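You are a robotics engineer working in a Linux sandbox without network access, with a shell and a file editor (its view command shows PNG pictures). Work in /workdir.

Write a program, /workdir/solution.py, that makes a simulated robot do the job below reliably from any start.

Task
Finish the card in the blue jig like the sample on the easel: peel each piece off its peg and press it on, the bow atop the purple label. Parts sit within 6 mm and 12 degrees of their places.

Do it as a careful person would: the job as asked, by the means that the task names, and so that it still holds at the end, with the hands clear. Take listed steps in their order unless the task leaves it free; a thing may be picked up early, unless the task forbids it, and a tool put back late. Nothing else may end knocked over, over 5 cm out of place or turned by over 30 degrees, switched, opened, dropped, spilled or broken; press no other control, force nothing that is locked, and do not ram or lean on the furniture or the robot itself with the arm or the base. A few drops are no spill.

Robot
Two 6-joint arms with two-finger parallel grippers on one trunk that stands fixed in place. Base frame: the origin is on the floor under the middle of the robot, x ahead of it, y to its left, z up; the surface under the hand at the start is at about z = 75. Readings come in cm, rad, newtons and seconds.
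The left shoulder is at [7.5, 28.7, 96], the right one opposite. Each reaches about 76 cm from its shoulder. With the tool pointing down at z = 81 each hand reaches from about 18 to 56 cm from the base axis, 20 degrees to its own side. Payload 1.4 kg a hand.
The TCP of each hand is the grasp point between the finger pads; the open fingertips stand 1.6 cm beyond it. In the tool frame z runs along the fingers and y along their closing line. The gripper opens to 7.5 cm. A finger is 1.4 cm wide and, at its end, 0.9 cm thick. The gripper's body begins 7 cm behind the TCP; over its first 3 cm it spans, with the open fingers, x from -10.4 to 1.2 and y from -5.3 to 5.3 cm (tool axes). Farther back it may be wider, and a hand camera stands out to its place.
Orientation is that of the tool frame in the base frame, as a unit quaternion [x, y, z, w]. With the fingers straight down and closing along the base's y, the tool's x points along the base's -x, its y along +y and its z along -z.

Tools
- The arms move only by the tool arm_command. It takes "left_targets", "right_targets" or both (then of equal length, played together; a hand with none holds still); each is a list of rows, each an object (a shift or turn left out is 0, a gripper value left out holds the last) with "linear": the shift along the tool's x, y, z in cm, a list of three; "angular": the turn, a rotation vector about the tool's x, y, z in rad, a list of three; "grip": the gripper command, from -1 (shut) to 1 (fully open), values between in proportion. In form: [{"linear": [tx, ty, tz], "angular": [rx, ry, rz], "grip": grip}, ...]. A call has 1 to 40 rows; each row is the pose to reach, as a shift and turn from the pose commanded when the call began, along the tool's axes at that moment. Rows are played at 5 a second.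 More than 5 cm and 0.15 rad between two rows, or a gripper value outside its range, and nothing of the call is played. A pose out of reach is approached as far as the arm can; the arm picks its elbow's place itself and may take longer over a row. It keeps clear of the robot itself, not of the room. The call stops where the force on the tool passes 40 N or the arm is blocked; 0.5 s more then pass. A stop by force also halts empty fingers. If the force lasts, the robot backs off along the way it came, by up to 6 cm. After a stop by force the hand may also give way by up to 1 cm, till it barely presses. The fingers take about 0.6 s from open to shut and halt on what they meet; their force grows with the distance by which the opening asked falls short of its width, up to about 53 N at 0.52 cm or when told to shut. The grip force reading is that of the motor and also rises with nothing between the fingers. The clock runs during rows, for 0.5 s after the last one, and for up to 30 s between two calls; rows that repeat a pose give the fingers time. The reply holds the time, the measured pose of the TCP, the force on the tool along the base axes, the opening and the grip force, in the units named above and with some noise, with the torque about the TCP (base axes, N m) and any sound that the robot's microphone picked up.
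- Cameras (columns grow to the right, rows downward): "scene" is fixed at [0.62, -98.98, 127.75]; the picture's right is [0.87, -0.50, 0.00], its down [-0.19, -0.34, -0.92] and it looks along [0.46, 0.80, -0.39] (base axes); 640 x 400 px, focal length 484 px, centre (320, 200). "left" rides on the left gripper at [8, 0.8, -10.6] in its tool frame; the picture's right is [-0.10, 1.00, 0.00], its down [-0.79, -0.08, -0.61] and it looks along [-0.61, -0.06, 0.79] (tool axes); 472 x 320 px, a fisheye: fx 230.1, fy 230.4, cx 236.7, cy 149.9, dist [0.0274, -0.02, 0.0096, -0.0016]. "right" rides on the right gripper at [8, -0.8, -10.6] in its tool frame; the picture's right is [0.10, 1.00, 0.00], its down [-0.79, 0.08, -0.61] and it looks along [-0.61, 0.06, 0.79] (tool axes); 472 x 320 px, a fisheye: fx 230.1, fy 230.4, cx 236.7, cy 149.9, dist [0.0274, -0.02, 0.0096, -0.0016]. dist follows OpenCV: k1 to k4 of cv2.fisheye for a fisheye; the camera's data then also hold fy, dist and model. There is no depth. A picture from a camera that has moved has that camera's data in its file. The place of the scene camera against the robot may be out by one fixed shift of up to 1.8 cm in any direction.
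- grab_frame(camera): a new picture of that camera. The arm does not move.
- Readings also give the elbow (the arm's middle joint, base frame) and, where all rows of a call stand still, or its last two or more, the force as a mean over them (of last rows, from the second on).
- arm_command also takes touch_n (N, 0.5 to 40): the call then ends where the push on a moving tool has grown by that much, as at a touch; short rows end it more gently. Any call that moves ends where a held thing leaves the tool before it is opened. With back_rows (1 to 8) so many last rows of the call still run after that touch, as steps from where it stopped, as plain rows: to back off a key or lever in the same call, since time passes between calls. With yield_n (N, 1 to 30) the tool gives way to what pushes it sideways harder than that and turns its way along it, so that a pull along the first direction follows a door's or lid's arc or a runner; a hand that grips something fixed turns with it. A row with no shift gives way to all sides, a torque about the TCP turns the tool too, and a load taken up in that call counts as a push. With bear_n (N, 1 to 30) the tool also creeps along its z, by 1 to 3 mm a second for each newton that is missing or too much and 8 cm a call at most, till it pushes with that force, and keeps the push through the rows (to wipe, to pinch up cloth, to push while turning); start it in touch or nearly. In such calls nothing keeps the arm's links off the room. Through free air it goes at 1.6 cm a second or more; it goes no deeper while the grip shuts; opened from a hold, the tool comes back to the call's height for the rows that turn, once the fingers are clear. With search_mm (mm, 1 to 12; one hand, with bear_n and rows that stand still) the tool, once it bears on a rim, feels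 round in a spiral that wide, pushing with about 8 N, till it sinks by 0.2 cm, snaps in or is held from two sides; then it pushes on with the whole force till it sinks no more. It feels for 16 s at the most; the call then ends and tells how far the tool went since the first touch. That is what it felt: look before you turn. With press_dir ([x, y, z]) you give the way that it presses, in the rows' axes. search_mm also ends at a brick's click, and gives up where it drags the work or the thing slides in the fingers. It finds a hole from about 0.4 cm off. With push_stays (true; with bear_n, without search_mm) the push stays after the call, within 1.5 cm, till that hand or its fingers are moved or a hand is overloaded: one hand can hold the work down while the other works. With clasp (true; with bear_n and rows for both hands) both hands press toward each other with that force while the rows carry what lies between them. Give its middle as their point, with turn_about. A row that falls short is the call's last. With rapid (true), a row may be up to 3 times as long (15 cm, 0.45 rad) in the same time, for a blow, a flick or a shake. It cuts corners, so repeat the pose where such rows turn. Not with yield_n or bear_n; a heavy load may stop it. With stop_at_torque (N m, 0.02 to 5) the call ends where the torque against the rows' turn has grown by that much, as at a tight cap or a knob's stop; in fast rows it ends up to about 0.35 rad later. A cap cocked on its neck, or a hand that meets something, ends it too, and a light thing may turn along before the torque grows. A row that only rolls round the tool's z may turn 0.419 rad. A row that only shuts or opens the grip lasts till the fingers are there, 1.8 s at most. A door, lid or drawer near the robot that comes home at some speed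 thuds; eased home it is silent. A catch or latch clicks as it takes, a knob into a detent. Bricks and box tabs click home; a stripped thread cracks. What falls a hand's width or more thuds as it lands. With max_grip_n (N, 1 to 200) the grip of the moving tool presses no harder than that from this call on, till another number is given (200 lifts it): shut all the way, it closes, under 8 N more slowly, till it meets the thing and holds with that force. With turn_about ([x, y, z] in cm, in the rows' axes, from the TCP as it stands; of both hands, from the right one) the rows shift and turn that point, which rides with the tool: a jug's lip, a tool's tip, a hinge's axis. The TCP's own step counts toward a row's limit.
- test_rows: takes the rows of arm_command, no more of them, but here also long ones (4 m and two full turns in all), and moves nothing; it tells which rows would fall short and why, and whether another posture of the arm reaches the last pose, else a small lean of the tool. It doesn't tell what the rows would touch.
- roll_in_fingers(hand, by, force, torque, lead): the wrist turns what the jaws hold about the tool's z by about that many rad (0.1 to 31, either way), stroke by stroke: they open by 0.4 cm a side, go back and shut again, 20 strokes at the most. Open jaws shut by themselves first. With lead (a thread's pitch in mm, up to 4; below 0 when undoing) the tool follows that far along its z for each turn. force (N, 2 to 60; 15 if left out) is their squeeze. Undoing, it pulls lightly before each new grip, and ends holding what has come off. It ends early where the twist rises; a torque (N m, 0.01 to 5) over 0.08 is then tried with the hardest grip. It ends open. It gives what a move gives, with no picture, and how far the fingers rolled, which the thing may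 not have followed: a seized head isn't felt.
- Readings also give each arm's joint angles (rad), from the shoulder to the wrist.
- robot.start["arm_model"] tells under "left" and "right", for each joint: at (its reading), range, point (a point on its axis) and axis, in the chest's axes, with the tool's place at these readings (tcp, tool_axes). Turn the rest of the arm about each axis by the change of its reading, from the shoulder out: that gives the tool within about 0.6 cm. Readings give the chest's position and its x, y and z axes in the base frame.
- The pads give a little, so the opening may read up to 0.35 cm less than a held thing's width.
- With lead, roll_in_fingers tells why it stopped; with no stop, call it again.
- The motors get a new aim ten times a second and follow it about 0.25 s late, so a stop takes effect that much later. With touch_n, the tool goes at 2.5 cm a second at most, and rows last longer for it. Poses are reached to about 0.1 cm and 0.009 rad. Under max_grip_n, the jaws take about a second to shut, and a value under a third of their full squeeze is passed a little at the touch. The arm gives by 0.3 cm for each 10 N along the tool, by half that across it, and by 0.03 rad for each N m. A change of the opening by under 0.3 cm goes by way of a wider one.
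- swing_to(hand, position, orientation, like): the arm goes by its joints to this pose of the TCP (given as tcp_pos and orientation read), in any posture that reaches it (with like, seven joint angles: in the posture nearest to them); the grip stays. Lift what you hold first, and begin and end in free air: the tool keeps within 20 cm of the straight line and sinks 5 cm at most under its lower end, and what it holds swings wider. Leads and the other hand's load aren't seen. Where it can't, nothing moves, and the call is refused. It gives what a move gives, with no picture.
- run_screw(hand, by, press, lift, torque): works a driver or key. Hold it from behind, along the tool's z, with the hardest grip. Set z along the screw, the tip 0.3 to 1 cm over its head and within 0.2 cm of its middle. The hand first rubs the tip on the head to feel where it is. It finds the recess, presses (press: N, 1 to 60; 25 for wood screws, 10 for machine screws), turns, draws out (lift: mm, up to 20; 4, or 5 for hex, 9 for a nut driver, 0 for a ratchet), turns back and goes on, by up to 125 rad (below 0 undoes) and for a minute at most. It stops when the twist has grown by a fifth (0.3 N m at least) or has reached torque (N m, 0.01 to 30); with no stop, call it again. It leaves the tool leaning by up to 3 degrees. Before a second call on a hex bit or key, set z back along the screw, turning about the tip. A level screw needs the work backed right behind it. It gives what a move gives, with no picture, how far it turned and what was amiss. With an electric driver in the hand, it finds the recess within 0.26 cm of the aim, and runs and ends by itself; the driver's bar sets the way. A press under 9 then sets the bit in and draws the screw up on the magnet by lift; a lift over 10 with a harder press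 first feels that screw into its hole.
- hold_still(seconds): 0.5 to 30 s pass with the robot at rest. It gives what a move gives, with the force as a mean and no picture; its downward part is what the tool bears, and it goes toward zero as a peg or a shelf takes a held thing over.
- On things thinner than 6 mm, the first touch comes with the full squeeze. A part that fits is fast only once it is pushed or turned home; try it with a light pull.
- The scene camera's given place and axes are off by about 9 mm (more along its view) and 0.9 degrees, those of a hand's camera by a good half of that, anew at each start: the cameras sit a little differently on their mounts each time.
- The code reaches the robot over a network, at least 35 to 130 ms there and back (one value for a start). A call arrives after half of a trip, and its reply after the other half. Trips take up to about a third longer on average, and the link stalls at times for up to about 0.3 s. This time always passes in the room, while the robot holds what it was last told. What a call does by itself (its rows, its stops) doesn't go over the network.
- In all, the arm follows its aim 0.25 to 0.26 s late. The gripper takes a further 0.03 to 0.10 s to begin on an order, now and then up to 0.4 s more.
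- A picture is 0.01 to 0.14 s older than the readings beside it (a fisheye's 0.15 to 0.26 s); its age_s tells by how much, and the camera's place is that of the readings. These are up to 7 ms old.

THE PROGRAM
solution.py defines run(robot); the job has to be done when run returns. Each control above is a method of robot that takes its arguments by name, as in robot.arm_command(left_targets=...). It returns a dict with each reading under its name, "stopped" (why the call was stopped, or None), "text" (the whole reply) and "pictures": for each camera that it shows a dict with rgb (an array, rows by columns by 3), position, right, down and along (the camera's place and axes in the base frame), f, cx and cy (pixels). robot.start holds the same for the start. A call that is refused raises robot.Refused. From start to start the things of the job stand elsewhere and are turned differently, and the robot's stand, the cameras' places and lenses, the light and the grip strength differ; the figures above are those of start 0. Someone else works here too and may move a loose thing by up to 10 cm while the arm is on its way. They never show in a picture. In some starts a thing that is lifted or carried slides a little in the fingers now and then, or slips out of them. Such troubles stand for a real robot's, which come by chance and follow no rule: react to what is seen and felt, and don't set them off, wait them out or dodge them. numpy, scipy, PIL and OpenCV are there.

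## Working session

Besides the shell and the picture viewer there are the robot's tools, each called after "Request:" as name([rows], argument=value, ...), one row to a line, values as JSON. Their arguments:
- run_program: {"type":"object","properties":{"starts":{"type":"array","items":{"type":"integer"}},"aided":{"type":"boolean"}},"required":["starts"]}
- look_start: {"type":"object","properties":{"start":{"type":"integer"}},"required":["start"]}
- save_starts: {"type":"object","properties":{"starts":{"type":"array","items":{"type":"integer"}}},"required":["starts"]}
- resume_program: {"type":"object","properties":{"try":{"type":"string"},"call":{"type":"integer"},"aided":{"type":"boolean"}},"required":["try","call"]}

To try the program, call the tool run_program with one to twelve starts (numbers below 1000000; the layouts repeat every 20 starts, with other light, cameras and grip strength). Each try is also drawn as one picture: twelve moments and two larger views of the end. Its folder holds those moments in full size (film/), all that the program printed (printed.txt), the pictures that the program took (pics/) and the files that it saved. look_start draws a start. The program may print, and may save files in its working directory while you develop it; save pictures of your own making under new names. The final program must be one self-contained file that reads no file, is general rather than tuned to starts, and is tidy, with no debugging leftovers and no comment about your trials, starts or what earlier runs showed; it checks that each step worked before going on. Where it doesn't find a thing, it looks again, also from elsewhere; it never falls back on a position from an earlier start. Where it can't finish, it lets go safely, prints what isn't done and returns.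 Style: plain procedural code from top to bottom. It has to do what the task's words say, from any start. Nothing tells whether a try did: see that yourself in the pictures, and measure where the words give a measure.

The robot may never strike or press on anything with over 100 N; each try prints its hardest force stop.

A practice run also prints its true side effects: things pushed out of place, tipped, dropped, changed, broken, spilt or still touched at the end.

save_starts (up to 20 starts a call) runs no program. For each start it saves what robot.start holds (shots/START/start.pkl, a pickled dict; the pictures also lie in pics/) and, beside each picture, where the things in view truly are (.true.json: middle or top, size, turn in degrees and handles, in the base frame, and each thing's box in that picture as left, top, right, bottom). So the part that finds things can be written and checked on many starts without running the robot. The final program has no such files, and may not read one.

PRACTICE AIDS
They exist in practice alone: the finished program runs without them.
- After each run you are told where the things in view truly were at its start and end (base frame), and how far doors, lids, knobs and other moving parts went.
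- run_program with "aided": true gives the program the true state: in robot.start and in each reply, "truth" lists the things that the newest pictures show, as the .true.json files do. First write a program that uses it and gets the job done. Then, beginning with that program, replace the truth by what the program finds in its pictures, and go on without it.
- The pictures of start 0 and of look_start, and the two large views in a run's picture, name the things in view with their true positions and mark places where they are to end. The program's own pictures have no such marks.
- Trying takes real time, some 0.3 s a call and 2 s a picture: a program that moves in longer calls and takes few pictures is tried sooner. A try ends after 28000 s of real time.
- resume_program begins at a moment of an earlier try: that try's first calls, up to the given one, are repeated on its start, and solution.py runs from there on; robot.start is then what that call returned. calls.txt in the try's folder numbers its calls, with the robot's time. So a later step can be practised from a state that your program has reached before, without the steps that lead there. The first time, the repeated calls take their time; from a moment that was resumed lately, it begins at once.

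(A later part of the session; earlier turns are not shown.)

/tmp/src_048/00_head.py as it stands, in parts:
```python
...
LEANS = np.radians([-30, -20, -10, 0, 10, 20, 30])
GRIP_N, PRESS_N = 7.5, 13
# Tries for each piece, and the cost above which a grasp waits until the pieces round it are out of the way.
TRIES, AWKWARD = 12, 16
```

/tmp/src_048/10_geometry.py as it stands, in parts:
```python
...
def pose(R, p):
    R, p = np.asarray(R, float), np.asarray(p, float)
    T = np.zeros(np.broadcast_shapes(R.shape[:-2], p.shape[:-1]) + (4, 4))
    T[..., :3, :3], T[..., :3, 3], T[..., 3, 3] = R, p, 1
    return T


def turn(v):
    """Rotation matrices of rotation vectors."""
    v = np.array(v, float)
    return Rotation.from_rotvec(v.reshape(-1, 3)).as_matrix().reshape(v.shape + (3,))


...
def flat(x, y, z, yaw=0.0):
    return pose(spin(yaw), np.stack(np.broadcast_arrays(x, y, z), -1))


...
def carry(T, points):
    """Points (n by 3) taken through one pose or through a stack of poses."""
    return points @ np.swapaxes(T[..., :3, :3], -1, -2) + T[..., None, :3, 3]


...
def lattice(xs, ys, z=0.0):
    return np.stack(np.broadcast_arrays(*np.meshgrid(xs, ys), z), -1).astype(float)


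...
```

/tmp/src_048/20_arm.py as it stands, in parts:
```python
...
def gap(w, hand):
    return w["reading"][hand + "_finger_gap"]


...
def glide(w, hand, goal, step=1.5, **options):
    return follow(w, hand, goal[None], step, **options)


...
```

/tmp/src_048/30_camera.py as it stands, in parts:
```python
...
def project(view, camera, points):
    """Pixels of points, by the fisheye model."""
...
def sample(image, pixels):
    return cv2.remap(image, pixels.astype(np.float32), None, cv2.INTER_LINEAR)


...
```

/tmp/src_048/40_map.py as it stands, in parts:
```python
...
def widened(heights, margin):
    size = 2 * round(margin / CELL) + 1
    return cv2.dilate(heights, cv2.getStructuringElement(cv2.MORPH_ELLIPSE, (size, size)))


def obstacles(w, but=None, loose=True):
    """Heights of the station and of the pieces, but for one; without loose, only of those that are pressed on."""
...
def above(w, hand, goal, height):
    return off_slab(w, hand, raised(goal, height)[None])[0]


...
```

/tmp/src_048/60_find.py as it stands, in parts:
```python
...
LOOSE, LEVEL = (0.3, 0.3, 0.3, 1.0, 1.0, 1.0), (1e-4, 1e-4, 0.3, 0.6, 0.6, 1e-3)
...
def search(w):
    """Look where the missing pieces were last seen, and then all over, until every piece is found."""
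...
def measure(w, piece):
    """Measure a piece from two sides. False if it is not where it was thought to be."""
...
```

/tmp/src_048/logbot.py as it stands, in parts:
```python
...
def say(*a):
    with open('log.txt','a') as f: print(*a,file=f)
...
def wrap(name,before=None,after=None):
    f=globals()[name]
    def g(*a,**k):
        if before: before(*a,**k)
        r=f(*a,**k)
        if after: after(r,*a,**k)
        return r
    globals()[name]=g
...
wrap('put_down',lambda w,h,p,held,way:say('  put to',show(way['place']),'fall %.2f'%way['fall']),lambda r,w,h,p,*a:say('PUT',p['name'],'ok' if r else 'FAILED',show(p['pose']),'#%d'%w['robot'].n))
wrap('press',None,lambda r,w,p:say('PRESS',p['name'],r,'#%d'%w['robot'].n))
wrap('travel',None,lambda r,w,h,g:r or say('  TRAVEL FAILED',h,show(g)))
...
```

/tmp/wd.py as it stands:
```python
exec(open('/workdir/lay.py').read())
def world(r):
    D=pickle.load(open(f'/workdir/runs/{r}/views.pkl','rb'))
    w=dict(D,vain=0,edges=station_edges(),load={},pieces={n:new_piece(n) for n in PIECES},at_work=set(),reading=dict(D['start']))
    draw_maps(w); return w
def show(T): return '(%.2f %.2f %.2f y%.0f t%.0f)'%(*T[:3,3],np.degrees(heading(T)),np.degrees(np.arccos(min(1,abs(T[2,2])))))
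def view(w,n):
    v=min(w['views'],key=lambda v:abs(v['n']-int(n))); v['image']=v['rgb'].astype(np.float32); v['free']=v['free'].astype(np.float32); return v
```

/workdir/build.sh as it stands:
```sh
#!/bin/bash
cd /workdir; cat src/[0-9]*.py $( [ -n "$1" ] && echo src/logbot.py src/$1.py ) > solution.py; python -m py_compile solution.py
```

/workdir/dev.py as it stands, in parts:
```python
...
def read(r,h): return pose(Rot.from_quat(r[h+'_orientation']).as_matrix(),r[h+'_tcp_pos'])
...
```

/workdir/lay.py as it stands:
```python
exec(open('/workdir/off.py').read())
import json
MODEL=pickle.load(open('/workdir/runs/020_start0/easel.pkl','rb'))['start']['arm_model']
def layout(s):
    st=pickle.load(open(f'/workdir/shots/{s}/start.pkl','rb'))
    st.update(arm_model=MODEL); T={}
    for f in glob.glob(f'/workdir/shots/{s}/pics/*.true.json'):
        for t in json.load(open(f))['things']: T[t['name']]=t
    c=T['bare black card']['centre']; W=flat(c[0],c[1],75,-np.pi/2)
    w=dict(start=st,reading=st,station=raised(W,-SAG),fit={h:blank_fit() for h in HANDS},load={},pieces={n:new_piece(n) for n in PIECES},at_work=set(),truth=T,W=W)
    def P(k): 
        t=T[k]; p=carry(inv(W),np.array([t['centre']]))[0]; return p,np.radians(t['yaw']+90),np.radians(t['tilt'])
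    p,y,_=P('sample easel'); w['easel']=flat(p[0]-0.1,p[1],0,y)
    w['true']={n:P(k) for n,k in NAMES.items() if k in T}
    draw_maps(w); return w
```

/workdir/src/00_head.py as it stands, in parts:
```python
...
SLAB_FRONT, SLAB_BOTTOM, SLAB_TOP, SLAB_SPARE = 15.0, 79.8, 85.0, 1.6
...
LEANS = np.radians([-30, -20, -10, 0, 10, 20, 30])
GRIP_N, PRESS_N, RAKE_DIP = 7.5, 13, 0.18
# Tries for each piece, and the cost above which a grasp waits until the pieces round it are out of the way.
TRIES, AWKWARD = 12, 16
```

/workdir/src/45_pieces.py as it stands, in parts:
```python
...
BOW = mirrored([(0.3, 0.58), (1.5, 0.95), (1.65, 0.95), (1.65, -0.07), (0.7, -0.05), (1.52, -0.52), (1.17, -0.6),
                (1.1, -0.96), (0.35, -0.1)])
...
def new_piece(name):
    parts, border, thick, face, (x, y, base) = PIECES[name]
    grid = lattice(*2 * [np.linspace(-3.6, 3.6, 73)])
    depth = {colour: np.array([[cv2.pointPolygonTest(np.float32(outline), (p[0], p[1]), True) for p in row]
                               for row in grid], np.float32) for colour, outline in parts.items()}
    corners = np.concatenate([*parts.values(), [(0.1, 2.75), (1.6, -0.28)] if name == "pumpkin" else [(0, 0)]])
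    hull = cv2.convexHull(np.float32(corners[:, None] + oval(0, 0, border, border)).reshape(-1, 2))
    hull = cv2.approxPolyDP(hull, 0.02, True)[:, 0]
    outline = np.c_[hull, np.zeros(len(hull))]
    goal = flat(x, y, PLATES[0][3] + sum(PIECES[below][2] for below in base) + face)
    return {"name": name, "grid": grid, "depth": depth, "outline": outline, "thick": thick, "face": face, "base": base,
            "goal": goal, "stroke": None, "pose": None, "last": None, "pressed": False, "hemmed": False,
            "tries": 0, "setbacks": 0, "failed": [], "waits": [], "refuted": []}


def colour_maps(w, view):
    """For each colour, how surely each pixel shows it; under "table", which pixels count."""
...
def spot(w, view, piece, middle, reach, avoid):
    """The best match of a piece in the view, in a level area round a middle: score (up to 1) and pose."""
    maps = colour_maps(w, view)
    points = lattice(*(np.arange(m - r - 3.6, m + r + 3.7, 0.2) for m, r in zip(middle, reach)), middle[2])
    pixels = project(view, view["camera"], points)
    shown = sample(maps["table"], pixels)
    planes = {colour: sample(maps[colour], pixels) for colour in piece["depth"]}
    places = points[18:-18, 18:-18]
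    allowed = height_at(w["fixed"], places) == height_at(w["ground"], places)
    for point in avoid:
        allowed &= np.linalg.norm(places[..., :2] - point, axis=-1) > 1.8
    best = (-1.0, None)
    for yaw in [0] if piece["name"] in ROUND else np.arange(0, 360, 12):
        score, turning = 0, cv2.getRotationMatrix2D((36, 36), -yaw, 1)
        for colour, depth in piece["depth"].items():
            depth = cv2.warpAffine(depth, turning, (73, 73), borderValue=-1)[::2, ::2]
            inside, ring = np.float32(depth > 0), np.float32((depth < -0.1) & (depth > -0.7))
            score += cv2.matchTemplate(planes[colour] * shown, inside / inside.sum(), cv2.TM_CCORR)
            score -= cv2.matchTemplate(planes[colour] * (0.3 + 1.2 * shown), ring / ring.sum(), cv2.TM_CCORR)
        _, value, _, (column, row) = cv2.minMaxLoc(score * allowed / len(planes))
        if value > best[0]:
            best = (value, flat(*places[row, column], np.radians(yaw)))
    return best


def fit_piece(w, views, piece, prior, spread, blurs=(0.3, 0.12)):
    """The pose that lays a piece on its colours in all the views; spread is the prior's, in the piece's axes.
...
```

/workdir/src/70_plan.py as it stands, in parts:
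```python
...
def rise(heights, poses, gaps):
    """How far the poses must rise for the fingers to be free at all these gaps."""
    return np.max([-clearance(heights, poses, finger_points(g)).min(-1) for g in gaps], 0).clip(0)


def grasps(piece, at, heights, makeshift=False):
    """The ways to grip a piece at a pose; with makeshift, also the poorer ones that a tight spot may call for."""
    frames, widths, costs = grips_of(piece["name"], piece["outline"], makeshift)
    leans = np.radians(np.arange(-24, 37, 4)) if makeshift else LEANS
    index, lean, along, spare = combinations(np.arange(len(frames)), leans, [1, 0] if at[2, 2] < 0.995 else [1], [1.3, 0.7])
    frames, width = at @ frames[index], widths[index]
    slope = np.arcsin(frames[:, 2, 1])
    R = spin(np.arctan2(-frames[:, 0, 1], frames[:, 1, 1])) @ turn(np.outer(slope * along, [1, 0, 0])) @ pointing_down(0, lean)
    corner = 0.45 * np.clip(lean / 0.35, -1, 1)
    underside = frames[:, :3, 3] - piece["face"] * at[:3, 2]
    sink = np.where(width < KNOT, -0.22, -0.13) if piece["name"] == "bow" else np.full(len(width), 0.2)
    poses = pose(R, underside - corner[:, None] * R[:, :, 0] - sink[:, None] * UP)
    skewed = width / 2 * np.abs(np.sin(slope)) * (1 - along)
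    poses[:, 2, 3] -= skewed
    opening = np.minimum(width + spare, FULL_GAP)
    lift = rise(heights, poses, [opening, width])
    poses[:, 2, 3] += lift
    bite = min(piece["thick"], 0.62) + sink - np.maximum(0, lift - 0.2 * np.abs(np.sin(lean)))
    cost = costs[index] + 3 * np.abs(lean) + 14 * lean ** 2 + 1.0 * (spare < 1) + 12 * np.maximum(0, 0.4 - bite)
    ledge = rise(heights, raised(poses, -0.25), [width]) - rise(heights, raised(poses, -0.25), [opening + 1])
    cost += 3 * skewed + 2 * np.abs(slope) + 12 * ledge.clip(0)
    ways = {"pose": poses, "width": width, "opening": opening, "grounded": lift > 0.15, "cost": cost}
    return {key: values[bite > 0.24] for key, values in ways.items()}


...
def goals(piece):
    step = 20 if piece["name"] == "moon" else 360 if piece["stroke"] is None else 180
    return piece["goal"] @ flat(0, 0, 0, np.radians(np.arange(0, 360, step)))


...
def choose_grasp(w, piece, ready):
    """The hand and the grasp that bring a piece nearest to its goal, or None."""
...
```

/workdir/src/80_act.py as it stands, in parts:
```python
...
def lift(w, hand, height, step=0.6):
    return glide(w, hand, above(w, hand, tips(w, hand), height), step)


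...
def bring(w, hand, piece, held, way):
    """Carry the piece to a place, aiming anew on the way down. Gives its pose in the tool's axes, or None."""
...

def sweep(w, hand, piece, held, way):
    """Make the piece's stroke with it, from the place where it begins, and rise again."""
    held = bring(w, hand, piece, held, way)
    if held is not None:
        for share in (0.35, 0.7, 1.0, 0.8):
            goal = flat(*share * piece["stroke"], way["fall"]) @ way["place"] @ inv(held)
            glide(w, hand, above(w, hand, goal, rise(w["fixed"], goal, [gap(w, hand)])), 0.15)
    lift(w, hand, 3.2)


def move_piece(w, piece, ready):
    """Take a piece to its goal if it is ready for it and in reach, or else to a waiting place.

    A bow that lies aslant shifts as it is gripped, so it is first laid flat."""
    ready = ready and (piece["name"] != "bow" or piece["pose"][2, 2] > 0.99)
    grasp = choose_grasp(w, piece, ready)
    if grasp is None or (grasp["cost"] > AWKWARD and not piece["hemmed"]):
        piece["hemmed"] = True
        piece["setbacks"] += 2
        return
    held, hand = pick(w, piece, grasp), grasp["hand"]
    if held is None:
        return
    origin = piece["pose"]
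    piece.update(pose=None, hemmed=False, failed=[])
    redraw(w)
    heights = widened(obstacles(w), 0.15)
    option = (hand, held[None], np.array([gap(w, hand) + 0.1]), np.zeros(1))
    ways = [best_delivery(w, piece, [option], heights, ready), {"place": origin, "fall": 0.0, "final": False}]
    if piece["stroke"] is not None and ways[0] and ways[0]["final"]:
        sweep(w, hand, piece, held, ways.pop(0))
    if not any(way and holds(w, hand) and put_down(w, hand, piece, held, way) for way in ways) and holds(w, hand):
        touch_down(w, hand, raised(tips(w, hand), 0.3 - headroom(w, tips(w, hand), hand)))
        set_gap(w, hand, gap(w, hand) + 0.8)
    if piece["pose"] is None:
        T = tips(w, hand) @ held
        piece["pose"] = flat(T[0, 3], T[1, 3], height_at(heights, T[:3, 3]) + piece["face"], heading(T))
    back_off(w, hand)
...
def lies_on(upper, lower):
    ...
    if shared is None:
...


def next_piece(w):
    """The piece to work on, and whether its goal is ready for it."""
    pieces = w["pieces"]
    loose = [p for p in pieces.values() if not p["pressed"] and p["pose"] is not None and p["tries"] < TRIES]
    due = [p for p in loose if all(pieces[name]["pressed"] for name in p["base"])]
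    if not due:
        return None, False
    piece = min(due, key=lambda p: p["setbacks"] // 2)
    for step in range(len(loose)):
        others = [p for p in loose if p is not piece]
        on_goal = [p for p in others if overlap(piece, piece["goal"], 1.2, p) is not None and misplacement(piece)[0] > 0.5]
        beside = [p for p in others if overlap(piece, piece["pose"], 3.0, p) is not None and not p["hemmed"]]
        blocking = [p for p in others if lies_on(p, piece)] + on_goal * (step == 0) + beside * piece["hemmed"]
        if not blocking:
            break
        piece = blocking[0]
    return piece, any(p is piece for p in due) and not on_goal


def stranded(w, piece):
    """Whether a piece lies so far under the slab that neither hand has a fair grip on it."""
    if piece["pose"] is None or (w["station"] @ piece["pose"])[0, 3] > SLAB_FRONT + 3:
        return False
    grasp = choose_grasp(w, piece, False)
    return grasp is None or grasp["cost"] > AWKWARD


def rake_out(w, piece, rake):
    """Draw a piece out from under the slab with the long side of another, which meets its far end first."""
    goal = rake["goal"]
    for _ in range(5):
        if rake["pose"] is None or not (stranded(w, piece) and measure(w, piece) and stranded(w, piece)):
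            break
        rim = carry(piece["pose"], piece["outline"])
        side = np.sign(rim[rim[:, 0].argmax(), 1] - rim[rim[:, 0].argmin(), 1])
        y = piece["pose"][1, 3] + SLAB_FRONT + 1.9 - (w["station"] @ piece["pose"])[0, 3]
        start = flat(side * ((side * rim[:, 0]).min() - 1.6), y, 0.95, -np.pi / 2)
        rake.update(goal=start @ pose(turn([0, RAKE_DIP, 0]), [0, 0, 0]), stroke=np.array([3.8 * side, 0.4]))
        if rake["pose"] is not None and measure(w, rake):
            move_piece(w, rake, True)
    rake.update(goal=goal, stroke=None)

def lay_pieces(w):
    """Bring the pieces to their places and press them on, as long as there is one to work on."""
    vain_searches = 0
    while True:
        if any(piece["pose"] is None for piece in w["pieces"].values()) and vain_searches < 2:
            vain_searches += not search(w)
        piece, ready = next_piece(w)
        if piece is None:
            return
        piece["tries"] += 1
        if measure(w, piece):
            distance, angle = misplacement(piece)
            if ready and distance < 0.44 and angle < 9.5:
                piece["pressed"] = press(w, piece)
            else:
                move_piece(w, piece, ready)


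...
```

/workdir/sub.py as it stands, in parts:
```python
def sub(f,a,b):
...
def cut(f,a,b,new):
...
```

```bash
cd /workdir; sed -n '/#91$/,/PICK bow ok/p' runs/049_start37/log.txt | cut -c1-210 | grep -v 'look #' | head -70
```

```text
MEASURE bow try 0 True (18.26 -9.76 0.28 y-94 t0) true(18.3 -9.8 0.4 y-93 t0) miss 22.37 94 #91
GRASP bow ready False right cost 9.9 final 0 fall 0.00 w 1.3/2.6 lean -7 (18.76 -9.08 0.24 y-84 t8)
    #92 l n25 [ 39.17  29.31 -12.21] -> (-27.01 5.66 22.62 y-90 t0) F [-4 -1 -2] gap 7.49 0.1  
    #93 r n19 [18.36 27.88 20.18] -> (18.71 -8.93 3.61 y-84 t8) F [1 1 0] gap 7.48 0.2  
    #94 r n2 [] max_g=200 -> (18.69 -8.98 3.64 y-84 t8) F [ 0 -1  0] gap 2.61 0.1  
   fit bow (18.26 -9.76 0.28 y-94 t0) [0.] [0.]
    #97 r n4 [-0.39 -0.05  1.67] -> (18.91 -8.84 1.71 y-84 t8) F [0 0 1] gap 2.61 0.1  
   fit bow (18.26 -9.76 0.28 y-94 t0) [0.] [0.]
    #100 r n3 [-0.1   0.11  0.67] -> (18.81 -8.80 0.98 y-84 t8) F [-1  0  1] gap 2.61 0.1  
  hover (18.76 -9.08 0.24 y-84 t8) (18.26 -9.76 0.28 y-94 t0) true(18.3 -9.8 0.4 y-93 t0)
    #101 r n6 [0.14 0.   0.89] -> (18.80 -9.04 0.65 y-84 t8) F [ 5  0 21] gap 2.61 0.4  
  touch 0.41
    #102 r n7 [ 0.22  0.16 -3.26] -> (18.79 -8.70 3.12 y-84 t8) F [ 0  0 -3] gap 2.61 0.0  
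    #103 r n2 [] max_g=200 -> (18.78 -8.69 3.24 y-84 t8) F [ 0  0 -1] gap 7.5 0.0  
PICK bow FAILED #103
    #104 r n12 [-5.1   1.15 -0.45] -> (17.32 -3.10 3.56 y-30 t10) F [-2 -3  1] gap 7.5 0.2  
   fit bow (18.29 -9.72 0.39 y-93 t5) [0.74] [0.95]
   fit bow (18.25 -9.74 0.28 y-93 t0) [0.74] [0.95]
    #107 r n19 [-1.42 -1.06 -0.68] -> (16.65 -2.42 3.33 y-135 t10) F [ 3  2 -2] gap 7.5 0.1  
MEASURE bow try 0 True (18.24 -9.76 0.28 y-94 t0) true(18.3 -9.8 0.4 y-93 t0) miss 22.36 94 #109
GRASP bow ready False left cost 10.2 final 0 fall 0.00 w 1.1/2.4 lean -11 (18.74 -8.81 0.28 y-89 t12)
    #110 r n21 [-25.08 -14.71 -25.18] -> (49.15 5.52 22.37 y-90 t0) F [-3  1 -2] gap 7.5 0.0  
    #111 l n25 [ 13.11 -45.88  19.14] -> (18.80 -8.80 3.68 y-89 t12) F [-1  2  0] gap 7.49 0.1  
    #112 l n2 [] max_g=200 -> (18.89 -8.76 3.75 y-89 t12) F [0 1 0] gap 2.48 0.0  
   fit bow (18.24 -9.76 0.28 y-94 t0) [0.] [0.]
    #115 l n5 [-0.32 -0.03  1.82] -> (18.57 -9.02 1.93 y-89 t12) F [-2  4  2] gap 2.48 0.0  
   fit bow (18.24 -9.76 0.28 y-94 t0) [0.] [0.]
    #118 l n3 [-0.2  -0.13  0.86] -> (18.67 -8.86 1.02 y-89 t12) F [-2  3  1] gap 2.48 0.0  
  hover (18.74 -8.81 0.28 y-89 t12) (18.24 -9.76 0.28 y-94 t0) true(18.3 -9.8 0.4 y-93 t0)
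    #119 l n6 [-0.24 -0.05  0.81] -> (18.77 -8.93 0.58 y-89 t13) F [ 1  1 11] gap 2.47 0.1  
  touch 0.30
    #120 l n7 [ 0.34 -0.05 -3.21] -> (18.82 -8.50 3.05 y-89 t12) F [ 0 -2 -1] gap 2.48 0.1  
    #121 l n2 [] max_g=200 -> (18.77 -8.46 3.10 y-89 t12) F [ 1 -3 -1] gap 7.49 0.0  
PICK bow FAILED #121
    #122 l n8 [-6.01 -2.76 -1.7 ] -> (21.80 -2.24 3.82 y-60 t20) F [-4  6  1] gap 7.49 0.2  
   fit bow (18.29 -9.74 0.42 y-93 t8) [0.73] [0.96]
   fit bow (18.25 -9.76 0.28 y-93 t0) [0.74] [0.95]
    #125 l n17 [-0.2   2.69 -0.22] -> (19.19 -3.28 3.86 y-149 t10) F [-3  7  0] gap 7.49 0.1  
MEASURE bow try 0 True (18.25 -9.76 0.28 y-94 t0) true(18.3 -9.8 0.4 y-93 t0) miss 22.36 94 #127
GRASP bow ready False right cost 12.1 final 0 fall 0.00 w 1.3/2.6 lean -11 (18.76 -9.17 0.28 y-84 t12)
    #128 l n25 [ 38.79  29.85 -12.54] -> (-26.77 5.77 22.30 y-90 t0) F [0 1 0] gap 7.49 0.1  
    #129 r n19 [18.49 27.92 20.18] -> (18.86 -8.82 3.36 y-84 t12) F [1 1 0] gap 7.5 0.0  
    #130 r n2 [] max_g=200 -> (18.79 -8.82 3.38 y-84 t12) F [-1 -1  0] gap 2.58 0.0  
   fit bow (18.25 -9.76 0.28 y-94 t0) [0.] [0.]
    #133 r n4 [-0.03 -0.07  1.56] -> (18.73 -9.13 1.82 y-84 t12) F [ 0 -2  2] gap 2.58 0.1  
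   fit bow (18.25 -9.76 0.28 y-94 t0) [0.] [0.]
    #136 r n3 [-0.31 -0.03  0.64] -> (18.66 -9.00 1.17 y-84 t12) F [-1 -2  1] gap 2.58 0.0  
    #137 r n2 [-0.04 -0.11  0.19] -> (18.76 -8.98 0.97 y-84 t12) F [-1  1  1] gap 2.58 0.2  
  hover (18.76 -9.17 0.28 y-84 t12) (18.25 -9.76 0.28 y-94 t0) true(18.3 -9.8 0.4 y-93 t0)
    #138 r n6 [-0.01 -0.04  0.83] -> (18.77 -9.05 0.29 y-84 t12) F [2 2 4] gap 2.58 0.1  
  touch 0.02
    #139 r n2 [ 0.03  0.01 -0.13] -> (18.77 -9.05 0.29 y-84 t12) F [1 2 1] gap 2.58 0.2  
    #140 r n2 [] max_g=7.5 -> (18.54 -9.16 0.36 y-84 t12) F [1 1 1] gap 0.95 9.5  
    #141 r n7 [ 0.09  0.13 -2.27] -> (18.82 -8.70 2.32 y-84 t12) F [-2  0  0] gap 0.95 9.5  
   fit bow (18.55 -9.30 2.23 y-84 t1) [0.] [0.]
  held (0.54 0.35 0.20 y10 t12) -> (0.59 0.25 0.21 y0 t12) gap 0.95 at (18.55 -9.30 2.23 y-84 t1) true(18.6 -9.6 2.4 y-77 t2)
PICK bow ok #143
```

```bash
cd /workdir; sed -n '/#189$/,$p' runs/049_start17/log.txt | cut -c1-210  | head -70
```

```text
MEASURE bow try 0 True (18.55 -10.10 0.28 y-96 t0) true(18.6 -10.1 0.4 y-93 t3) miss 22.81 96 #189
GRASP bow ready False right cost 11.9 final 0 fall 0.00 w 1.2/2.5 lean -11 (19.09 -9.12 0.28 y-86 t12)
    #190 l n24 [-32.74  29.24 -25.91] -> (-26.98 5.51 22.32 y-89 t0) F [-4 -1 -2] gap 7.51 0.0  
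    #191 r n19 [18.4  27.9  19.42] -> (19.15 -8.52 3.70 y-86 t12) F [ 1  1 -1] gap 7.49 0.0  
    #192 r n2 [] max_g=200 -> (19.09 -8.60 3.71 y-85 t12) F [ 2  1 -1] gap 2.54 0.0  
   look #194 r agree 97/45 (19.12 -8.45 3.55 y-86 t12) rest [-0.44 -0.22 -0.16  0.15 -0.05 -0.21]
   fit bow (18.55 -10.10 0.28 y-96 t0) [0.] [0.]
    #195 r n5 [-0.13 -0.05  1.8 ] -> (19.05 -8.77 1.88 y-85 t12) F [0 0 1] gap 2.54 0.0  
   look #197 r agree 44/25 (19.08 -8.77 1.92 y-85 t12) rest [-0.55 -0.34 -0.19  0.13 -0.07 -0.16]
   fit bow (18.55 -10.10 0.28 y-96 t0) [0.] [0.]
    #198 r n3 [-0.18 -0.04  0.83] -> (19.12 -8.83 1.07 y-86 t12) F [1 0 0] gap 2.54 0.2  
  hover (19.09 -9.12 0.28 y-86 t12) (18.55 -10.10 0.28 y-96 t0) true(18.6 -10.1 0.4 y-93 t3)
    #199 r n6 [ 0.05 -0.01  0.95] -> (19.12 -9.04 0.51 y-86 t12) F [ 0 -1 14] gap 2.53 0.1  
  touch 0.23
    #200 r n2 [-0.12  0.02 -0.46] -> (19.07 -8.87 0.68 y-86 t12) F [-3 -1  2] gap 2.55 0.0  
    #201 r n2 [] max_g=7.5 -> (19.02 -8.93 0.71 y-86 t12) F [0 0 0] gap 0.0 15.3  
    #202 r n7 [ 0.26  0.16 -3.26] -> (18.95 -8.27 3.74 y-86 t12) F [ 2  2 -2] gap 0.0 15.3  
    #203 r n2 [] max_g=200 -> (19.03 -8.33 3.77 y-86 t12) F [0 0 0] gap 7.52 0.0  
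PICK bow FAILED #203
    #204 r n19 [-10.17 -29.48 -22.77] -> (49.16 5.81 22.30 y-90 t0) F [-4  1 -2] gap 7.52 0.1  
    #205 l n25 [  7.95 -47.33  19.73] -> (20.40 -3.58 3.33 y-150 t10) F [-3  6  1] gap 7.51 0.1  
   look #207 l agree 188/87 (20.39 -3.58 3.12 y-150 t10) rest [ 0.11 -0.24  0.13  0.    0.01 -0.19]
    #208 l n20 [-0.2   1.88 -0.22] -> (19.94 -1.66 3.40 y-46 t10) F [ 0  0 -1] gap 7.51 0.0  
   look #210 l agree 287/128 (19.96 -1.64 3.47 y-46 t10) rest [-0.05 -0.03 -0.17  0.02 -0.02  0.06]
MEASURE bow try 0 True (18.73 -10.40 0.28 y-95 t0) true(18.7 -10.4 0.4 y-93 t0) miss 23.14 95 #210
GRASP bow ready False left cost 14.0 final 0 fall 0.00 w 1.2/1.9 lean -15 (19.26 -9.50 0.39 y-85 t16)
    #211 l n9 [4.51 5.08 0.75] -> (19.26 -8.64 3.53 y-85 t16) F [ 2 -2 -2] gap 7.51 0.1  
    #212 l n2 [] max_g=200 -> (19.25 -8.67 3.59 y-85 t16) F [ 2 -2 -1] gap 1.99 0.1  
   look #214 l agree 146/67 (19.26 -8.57 3.52 y-85 t16) rest [ 0.11 -0.22 -0.2   0.09  0.01 -0.11]
   fit bow (18.73 -10.40 0.28 y-95 t0) [0.] [0.]
    #215 l n4 [-0.03  0.05  1.7 ] -> (19.27 -9.16 1.77 y-85 t16) F [ 1 -2  2] gap 1.99 0.1  
   look #217 l agree 70/27 (19.19 -9.20 1.82 y-85 t16) rest [ 0.04 -0.28  0.17  0.05  0.06 -0.06]
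   fit bow (18.73 -10.40 0.28 y-95 t0) [0.] [0.]
    #218 l n3 [-0.27 -0.07  0.58] -> (19.34 -9.08 1.29 y-85 t16) F [-1  0  1] gap 1.99 0.0  
    #219 l n2 [-0.02  0.08  0.2 ] -> (19.33 -9.08 1.05 y-85 t16) F [-2  3  1] gap 1.99 0.1  
  hover (19.26 -9.50 0.39 y-85 t16) (18.73 -10.40 0.28 y-95 t0) true(18.7 -10.4 0.4 y-93 t0)
    #220 l n6 [0.17 0.1  0.86] -> (19.42 -9.29 0.80 y-85 t16) F [ 5 -2 11] gap 1.98 0.1  
  touch 0.41
    #221 l n7 [ 0.28 -0.11 -3.28] -> (19.22 -9.03 3.24 y-85 t17) F [-1  0 -2] gap 1.99 0.1  
    #222 l n2 [] max_g=200 -> (19.26 -9.00 3.44 y-85 t16) F [-1  1  0] gap 7.51 0.0  
PICK bow FAILED #222
    #223 l n10 [-6.34 -1.13 -1.9 ] -> (19.98 -2.01 3.20 y-45 t10) F [ 3 -4 -1] gap 7.51 0.0  
   look #225 l agree 272/123 (19.96 -2.14 3.18 y-45 t10) rest [ 0.14  0.08 -0.28 -0.1   0.04 -0.04]
    #226 l n20 [ 1.56  1.34 -0.46] -> (19.99 -3.83 4.20 y-150 t0) F [ 3 -5 -1] gap 7.51 0.0  
   look #228 l agree 205/102 (19.79 -3.80 3.97 y-150 t1) rest [ 0.39  0.13  0.01  0.02  0.18 -0.21]
MEASURE bow try 0 False None true(18.7 -10.4 0.4 y-93 t0)  #228
    #229 l n25 [ 36.88  30.28 -18.45] -> (-26.83 5.46 22.42 y-90 t0) F [-3  0 -1] gap 7.51 0.1  
END calls 229 t 595.1 real 663
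```

```bash
cd /workdir; ./build.sh; cat > /tmp/z2.py <<'EOF'
exec(open('/tmp/wd.py').read())
out=[]
T0=flat(18.7,-10.4,0.28,np.radians(-93))
for r,ns in (('049_start17',(207,210,225,228)),):
    w=world(r); p=w['pieces']['bow']
    for n in ns:
        v=view(w,n); m=colour_maps(w,v)
        s,T=spot(w,v,p,T0[:3,3],(3,3),[])
        F,sh,ma=fit_piece(w,[v],p,T,LOOSE[:5]+(0.3,)); F2,sh2,ma2=fit_piece(w,[v],p,T0,LEVEL)
        print(r,n,v['camera'][:3,3].round(1),'spot %.2f'%s,show(T),'fit',show(F),sh.round(2),ma.round(2),'from truth',show(F2),sh2.round(2),ma2.round(2))
        px=project(v,v['camera'],lattice(np.arange(14,23,0.03),np.arange(-7,-14,-0.03),0.28))
        a=np.uint8(255*(sample(v['rgb'],px)/255.)**0.6)[...,::-1]; b=np.uint8(255*np.dstack([sample(m['dark'],px),sample(m['shade'],px),0.5*(1-sample(m['table'],px))]).clip(0,1))
        o=((carry(T0,np.c_[BOW,np.zeros(len(BOW))])[:,:2]-[14,-7])/[0.03,-0.03]).astype(np.int32); a=a.copy(); cv2.polylines(a,[o],True,(0,255,0))
        out.append(np.vstack([a,b]))
cv2.imwrite('/tmp/v.png',np.hstack(out))
EOF
python /tmp/z2.py
```

```text
049_start17 207 [14.3 -6.1 16.4] spot 0.33 (19.30 -9.00 0.28 y-132 t0) fit (19.32 -8.88 0.29 y-128 t8) [0.96] [0.67] from truth (18.72 -10.40 0.28 y-96 t0) [0.55] [0.92]
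049_start17 210 [23.9 -7.  16.8] spot 0.37 (19.30 -8.80 0.28 y-120 t0) fit (19.30 -8.74 0.34 y-121 t2) [0.97] [0.63] from truth (18.74 -10.41 0.28 y-94 t0) [0.54] [0.94]
049_start17 225 [23.8 -7.3 16.6] spot 0.37 (19.30 -8.80 0.28 y-120 t0) fit (19.27 -8.77 0.28 y-121 t4) [0.95] [0.65] from truth (18.74 -10.42 0.28 y-94 t0) [0.51] [0.94]
049_start17 228 [11.9 -7.3 16.1] spot 0.37 (19.30 -9.00 0.28 y-132 t0) fit (19.30 -8.98 0.29 y-129 t11) [0.93] [0.66] from truth (18.74 -10.41 0.28 y-95 t0) [0.53] [0.93]
```

View /tmp/v.png

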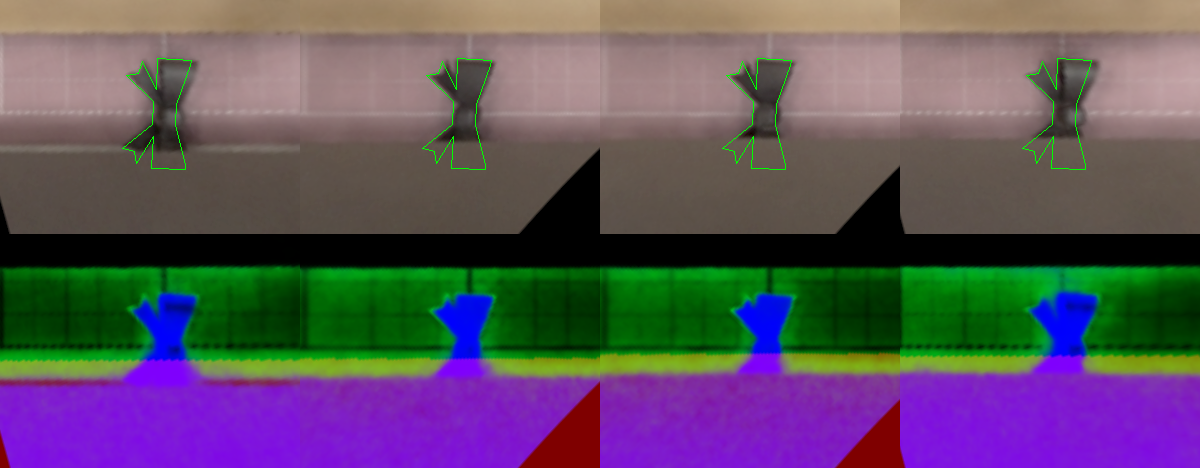

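```bash
cd /workdir; for s in 17 37 57; do echo == $s; sed -n '/sweep from/,/SWEPT/p' runs/049_start$s/log.txt | cut -c1-170 | grep -v 'look #\|fit b' | head -16 | tail -11; done
```

```text
== 17
    #55 r n2 [0.06 0.05 0.29] -> (13.66 -8.58 1.73 y-90 t9) F [-2 -4  1] gap 1.54 7.1  
    #56 r n2 [-0.03 -0.05  0.19] -> (13.75 -8.65 1.45 y-91 t9) F [1 2 1] gap 1.54 6.5  
    #57 r n4 [-0.12  0.04  0.39] -> (13.67 -8.63 1.07 y-91 t9) F [-1 -2  1] gap 1.54 6.9  
  touch -0.08
    #58 r n10 [-0.33 -1.3  -0.09] -> (14.90 -8.54 1.08 y-91 t10) F [ 1  4 -4] gap 1.54 7.2  
    #59 r n13 [-0.18 -1.35 -1.  ] -> (16.33 -8.46 1.93 y-90 t10) F [ 2  2 -2] gap 1.54 7.2  
    #60 r n12 [-0.59 -1.16  0.76] -> (17.14 -8.13 1.11 y-91 t9) F [0 3 1] gap 1.54 7.4  
    #61 r n5 [0.2  0.4  0.15] -> (17.03 -8.18 1.08 y-90 t9) F [-2 -2  2] gap 1.54 7.8  
    #62 r n7 [ 0.68  0.14 -3.14] -> (17.11 -8.26 4.13 y-90 t9) F [ 1  0 -2] gap 1.54 6.9  
SWEPT true(17.2 -10.2 0.4 y-125 t3) #64
  sweep from (14.15 -9.46 0.95 y-90 t10) 0.0
== 37
    #56 r n2 [ 0.04 -0.02  0.46] -> (13.74 -8.73 1.46 y-90 t10) F [0 0 1] gap 1.53 7.0  
    #57 r n2 [-0.08  0.12  0.02] -> (13.52 -8.72 1.34 y-90 t10) F [-1 -2  1] gap 1.53 6.6  
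    #58 r n2 [-0.06 -0.09 -0.11] -> (13.55 -8.58 1.41 y-90 t10) F [ 1  1 -1] gap 1.53 6.2  
    #59 r n4 [ 0.06 -0.12  0.49] -> (13.78 -8.82 1.09 y-90 t10) F [ 3  2 -1] gap 1.53 6.7  
    #60 r n3 [-0.09  0.14  0.13] -> (13.49 -8.74 0.99 y-90 t10) F [-2 -1  1] gap 1.53 6.1  
  touch -0.06
    #61 r n11 [-0.29 -1.43 -0.07] -> (14.97 -8.62 0.89 y-90 t10) F [ 1  3 -2] gap 1.53 6.9  
    #62 r n10 [-0.28 -1.29 -0.16] -> (16.38 -8.63 0.94 y-90 t10) F [ 2  3 -2] gap 1.53 6.6  
    #63 r n9 [-0.39 -1.   -0.11] -> (17.31 -8.35 0.99 y-90 t10) F [ 1  3 -2] gap 1.53 6.2  
    #64 r n6 [0.15 0.62 0.12] -> (16.76 -8.22 1.00 y-90 t10) F [-2 -1  0] gap 1.53 6.4  
    #65 r n7 [ 0.71  0.18 -3.14] -> (16.68 -8.34 4.08 y-90 t10) F [ 0  0 -2] gap 1.53 6.3  
== 57
    #53 r n3 [0.   0.3  0.67] -> (13.71 -8.85 2.06 y-89 t9) F [1 1 2] gap 1.58 5.9  
  held (0.82 0.00 0.31 y-180 t20) -> (0.82 0.00 0.31 y-180 t20) gap 1.58 at (13.68 -9.65 1.87 y90 t11) true(13.7 -9.4 1.7 y90 t11)
    #56 r n2 [ 0.01 -0.01  0.39] -> (13.69 -8.85 1.73 y-89 t9) F [-1  0  2] gap 1.58 6.3  
    #57 r n5 [-0.09  0.    0.59] -> (13.76 -9.00 1.09 y-90 t10) F [1 1 2] gap 1.58 6.0  
  touch -0.14
    #58 r n10 [-0.34 -1.18 -0.16] -> (14.87 -8.82 1.07 y-90 t10) F [1 2 0] gap 1.58 6.5  
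    #59 r n11 [-0.32 -1.4  -0.18] -> (16.34 -8.64 1.17 y-90 t10) F [ 1  2 -2] gap 1.58 5.7  
    #60 r n9 [-0.25 -1.09 -0.05] -> (17.40 -8.44 1.11 y-89 t9) F [ 1  2 -2] gap 1.58 6.1  
    #61 r n6 [0.19 0.69 0.07] -> (16.74 -8.50 1.11 y-89 t9) F [ 0 -1  1] gap 1.58 6.1  
    #62 r n7 [ 0.72  0.18 -3.14] -> (16.76 -8.44 4.21 y-89 t9) F [ 0  0 -1] gap 1.58 6.2  
SWEPT true(18.3 -10.0 0.4 y-92 t3) #64
```

```bash
cd /workdir; cat > /tmp/p.py <<'EOF'
from sub import *
f='src/80_act.py'
cut(f,'def sweep(w, hand, piece, held, way):','def move_piece(','''def sweep(w, hand, piece, held, way):
    """Make the piece's stroke along the slab, edging away from the slab where there is room, and rise again."""
    held = bring(w, hand, piece, held, way)
    for share in (0.35, 0.7, 1.0, 0.8) if held is not None else ():
        poses = flat(share * piece["stroke"], share * np.linspace(0.7, 0, 8), way["fall"]) @ way["place"] @ inv(held)
        blocked = rise(obstacles(w), poses, [gap(w, hand)])
        if blocked.min() > 0.3 or glide(w, hand, above(w, hand, poses[blocked.argmin()], 0.0), 0.15):
            break
    lift(w, hand, 3.2)


''')
sub(f,'rise(obstacles(w), poses, [gap(w, hand)])','rise(w["fixed"], poses, [gap(w, hand)])')
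sub(f,'''    if piece["stroke"] is not None and ways[0] and ways[0]["final"]:''','''    if piece["stroke"] and ways[0] and ways[0]["final"]:''')
cut(f,'def stranded(w, piece):','def lay_pieces(w):','''def stranded(w, piece):
    """Whether a piece lies so far under the slab that neither hand has a fair grip on it."""
    if not (piece["hemmed"] and under_slab(w, piece)):
        return False
    grasp = choose_grasp(w, piece, False)
    return grasp is None or grasp["cost"] > AWKWARD


def rake_out(w, piece, rake):
    """Draw a piece out from under the slab with the long side of another, which meets its far end first."""
    rim, goal = carry(piece["pose"], piece["outline"]), rake["goal"]
    side = np.sign(rim[rim[:, 0].argmax(), 1] - rim[rim[:, 0].argmin(), 1])
    y = piece["pose"][1, 3] + SLAB_FRONT + 1.9 - (w["station"] @ piece["pose"])[0, 3]
    start = flat(side * ((side * rim[:, 0]).min() - 1.6), y, 0.95, -np.pi / 2) @ pose(turn([0, RAKE_DIP, 0]), [0, 0, 0])
    if measure(w, rake):
        rake.update(goal=start, stroke=side * RAKE_STROKE)
        move_piece(w, rake, True)
        rake.update(goal=goal, stroke=0.0)


''')
sub(f,'''    search(w)
    for piece in w["pieces"].values():
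        if piece["name"] != "banner":
            rake_out(w, piece, w["pieces"]["banner"])
''','')
sub(f,'''def next_piece(w):
    """The piece to work on, and whether its goal is ready for it."""
''','''def under_slab(w, piece):
    return (w["station"] @ piece["pose"])[0, 3] < SLAB_FRONT + 3


def next_piece(w):
    """The piece to work on, and whether its goal is ready for it. The rake waits while it may be needed."""
''')
sub(f,'''        blocking = [p for p in others if lies_on(p, piece)] + on_goal * (step == 0) + beside * piece["hemmed"]
''','''        blocking = [p for p in others if lies_on(p, piece)] + on_goal * (step == 0) + beside * piece["hemmed"]
        blocking += [p for p in others if under_slab(w, p)] * (step == 0 and piece["name"] == RAKE)
''')
sub(f,'''    vain_searches = 0
''','''    vain_searches, rake = 0, w["pieces"][RAKE]
''')
sub(f,'''            else:
                move_piece(w, piece, ready)
''','''            elif piece is not rake and rake["pose"] is not None and not rake["pressed"] and stranded(w, piece):
                rake_out(w, piece, rake)
            else:
                move_piece(w, piece, ready)
''')
sub('src/00_head.py','GRIP_N, PRESS_N, RAKE_DIP = 7.5, 13, 0.18\n','''GRIP_N, PRESS_N = 7.5, 13
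# The long piece that serves to rake others out from under the slab, the dip of its far end and the length of a stroke.
RAKE, RAKE_DIP, RAKE_STROKE = "banner", 0.18, 3.8
''')
sub('src/00_head.py','TRIES, AWKWARD = 12, 16','TRIES, AWKWARD = 16, 16')
sub('src/45_pieces.py','"stroke": None,','"stroke": 0.0,')
sub('src/70_plan.py','360 if piece["stroke"] is None else 180','180 if piece["stroke"] else 360')
sub('src/45_pieces.py','cv2.matchTemplate(planes[colour] * shown, inside','cv2.matchTemplate(planes[colour] * (0.35 + 0.65 * shown), inside')
sub('src/70_plan.py','''    cost += 3 * skewed + 2 * np.abs(slope) + 12 * ledge.clip(0)
''','''    near = rise(widened(heights, 0.2), poses, [opening, width]).clip(0, 0.5)
    cost += 3 * skewed + 2 * np.abs(slope) + 12 * ledge.clip(0) + 4 * near
''')
EOF
PYTHONPATH=. python /tmp/p.py; ./build.sh; python /tmp/z2.py; python /tmp/z.py;  python /tmp/reg.py bow,bat | cut -c1-200
```

```text
049_start17 207 [14.3 -6.1 16.4] spot 0.46 (18.70 -10.40 0.28 y-96 t0) fit (18.73 -10.40 0.29 y-95 t4) [0.55] [0.93] from truth (18.72 -10.40 0.28 y-96 t0) [0.55] [0.92]
049_start17 210 [23.9 -7.  16.8] spot 0.49 (18.70 -10.40 0.28 y-96 t0) fit (18.71 -10.40 0.28 y-95 t2) [0.55] [0.94] from truth (18.74 -10.41 0.28 y-94 t0) [0.54] [0.94]
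049_start17 225 [23.8 -7.3 16.6] spot 0.47 (18.70 -10.40 0.28 y-96 t0) fit (18.72 -10.42 0.26 y-94 t3) [0.51] [0.94] from truth (18.74 -10.42 0.28 y-94 t0) [0.51] [0.94]
049_start17 228 [11.9 -7.3 16.1] spot 0.45 (18.70 -10.40 0.28 y-96 t0) fit (18.72 -10.40 0.30 y-95 t6) [0.53] [0.94] from truth (18.74 -10.41 0.28 y-95 t0) [0.53] [0.93]
040_start77 35 [0.81 0.79 0.86] spot 0.50 (16.80 -10.40 0.28 y-144 t0) fit (16.74 -10.35 0.28 y-144 t2) [0.63] [0.92] from truth (16.75 -10.36 0.28 y-143 t0) [0.63] [0.9]
040_start77 38 [0.94 0.93 1.01] spot 0.51 (16.80 -10.20 0.28 y-144 t0) fit (16.79 -10.34 0.23 y-142 t1) [0.63] [0.91] from truth (16.79 -10.33 0.28 y-142 t0) [0.61] [0.9]
040_start77 41 [0.72 0.7  0.77] spot 0.43 (16.80 -10.20 0.28 y-144 t0) fit (16.77 -10.36 0.23 y-140 t8) [0.47] [0.93] from truth (16.77 -10.36 0.28 y-141 t0) [0.47] [0.92]
040_start57 26 [0.69 0.69 0.72] spot 0.50 (16.80 -10.40 0.28 y-156 t0) fit (16.75 -10.35 0.27 y-151 t5) [0.79] [0.83] from truth (16.85 -10.34 0.28 y-144 t0) [0.75] [0.84]
040_start57 35 [0.65 0.65 0.69] spot 0.49 (16.80 -10.40 0.28 y-144 t0) fit (16.75 -10.40 0.26 y-144 t3) [0.75] [0.85] from truth (16.76 -10.41 0.28 y-143 t0) [0.73] [0.86]
[(('bat', 'WRONG'), 1), (('bat', 'none'), 76), (('bat', 'ok'), 87), (('bow', 'WRONG'), 8), (('bow', 'none'), 74), (('bow', 'ok'), 82)]
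('034_start5', 17, 'bow', 'WRONG', '(-5.73 20.68 0.28 y136 t0)')
('034_start5', 20, 'bow', 'WRONG', '(-0.97 25.49 0.28 y50 t0)')
('035_start14', 19, 'bow', 'WRONG', '(-10.50 19.27 0.28 y-22 t0)')
('035_start14', 22, 'bow', 'WRONG', '(24.24 -9.14 0.80 y-131 t17)')
('035_start7', 28, 'bow', 'WRONG', '(21.62 7.99 1.00 y-11 t10)')
('037_start16', 29, 'bat', 'WRONG', '(44.63 -7.69 0.40 y89 t0)')
('037_start9', 16, 'bow', 'WRONG', '(-8.36 20.99 0.28 y-16 t0)')
('038_start5', 19, 'bow', 'WRONG', '(-1.21 25.35 0.28 y52 t0)')
('038_start5', 32, 'bow', 'WRONG', '(48.72 15.47 0.28 y-47 t0)')
```

```bash
cd /workdir; cat > /tmp/p.py <<'EOF'
from sub import *
f='src/80_act.py'
sub(f,'''        blocking = [p for p in others if lies_on(p, piece)] + on_goal * (step == 0) + beside * piece["hemmed"]
        blocking += [p for p in others if under_slab(w, p)] * (step == 0 and piece["name"] == RAKE)
''','''        first = on_goal + [p for p in others if piece["name"] == RAKE and under_slab(w, p)]
        blocking = [p for p in others if lies_on(p, piece)] + first * (step == 0) + beside * piece["hemmed"]
''')
sub(f,'and not on_goal\n','and not first\n')
s=open('src/logbot.py').read()
s=s.replace("wrap('press',","wrap('sweep',lambda w,h,p,held,way:say('  sweep from',show(way['place']),way['fall']),lambda r,w,h,*a:say('PEEL swept#%d'%w['robot'].n))\nwrap('press',")
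open('src/logbot.py','w').write(s)
EOF
PYTHONPATH=. python /tmp/p.py; ./build.sh dev; sed -n '/^def under_slab/,/^def check_card/p' src/80_act.py
```

```text
def under_slab(w, piece):
    return (w["station"] @ piece["pose"])[0, 3] < SLAB_FRONT + 3


def next_piece(w):
    """The piece to work on, and whether its goal is ready for it. The rake waits while it may be needed."""
    pieces = w["pieces"]
    loose = [p for p in pieces.values() if not p["pressed"] and p["pose"] is not None and p["tries"] < TRIES]
    due = [p for p in loose if all(pieces[name]["pressed"] for name in p["base"])]
    if not due:
        return None, False
    piece = min(due, key=lambda p: p["setbacks"] // 2)
    for step in range(len(loose)):
        others = [p for p in loose if p is not piece]
        on_goal = [p for p in others if overlap(piece, piece["goal"], 1.2, p) is not None and misplacement(piece)[0] > 0.5]
        beside = [p for p in others if overlap(piece, piece["pose"], 3.0, p) is not None and not p["hemmed"]]
        first = on_goal + [p for p in others if piece["name"] == RAKE and under_slab(w, p)]
        blocking = [p for p in others if lies_on(p, piece)] + first * (step == 0) + beside * piece["hemmed"]
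        if not blocking:
            break
        piece = blocking[0]
    return piece, any(p is piece for p in due) and not first


def stranded(w, piece):
    """Whether a piece lies so far under the slab that neither hand has a fair grip on it."""
    if not (piece["hemmed"] and under_slab(w, piece)):
        return False
    grasp = choose_grasp(w, piece, False)
    return grasp is None or grasp["cost"] > AWKWARD


def rake_out(w, piece, rake):
    """Draw a piece out from under the slab with the long side of another, which meets its far end first."""
    rim, goal = carry(piece["pose"], piece["outline"]), rake["goal"]
    side = np.sign(rim[rim[:, 0].argmax(), 1] - rim[rim[:, 0].argmin(), 1])
    y = piece["pose"][1, 3] + SLAB_FRONT + 1.9 - (w["station"] @ piece["pose"])[0, 3]
    start = flat(side * ((side * rim[:, 0]).min() - 1.6), y, 0.95, -np.pi / 2) @ pose(turn([0, RAKE_DIP, 0]), [0, 0, 0])
    if measure(w, rake):
        rake.update(goal=start, stroke=side * RAKE_STROKE)
        move_piece(w, rake, True)
        rake.update(goal=goal, stroke=0.0)


def lay_pieces(w):
    """Bring the pieces to their places and press them on, as long as there is one to work on."""
    vain_searches, rake = 0, w["pieces"][RAKE]
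    while True:
        if any(piece["pose"] is None for piece in w["pieces"].values()) and vain_searches < 2:
            vain_searches += not search(w)
        piece, ready = next_piece(w)
        if piece is None:
            return
        piece["tries"] += 1
        if measure(w, piece):
            distance, angle = misplacement(piece)
            if ready and distance < 0.44 and angle < 9.5:
                piece["pressed"] = press(w, piece)
            elif piece is not rake and rake["pose"] is not None and not rake["pressed"] and stranded(w, piece):
                rake_out(w, piece, rake)
            else:
                move_piece(w, piece, ready)


def check_card(w):
```

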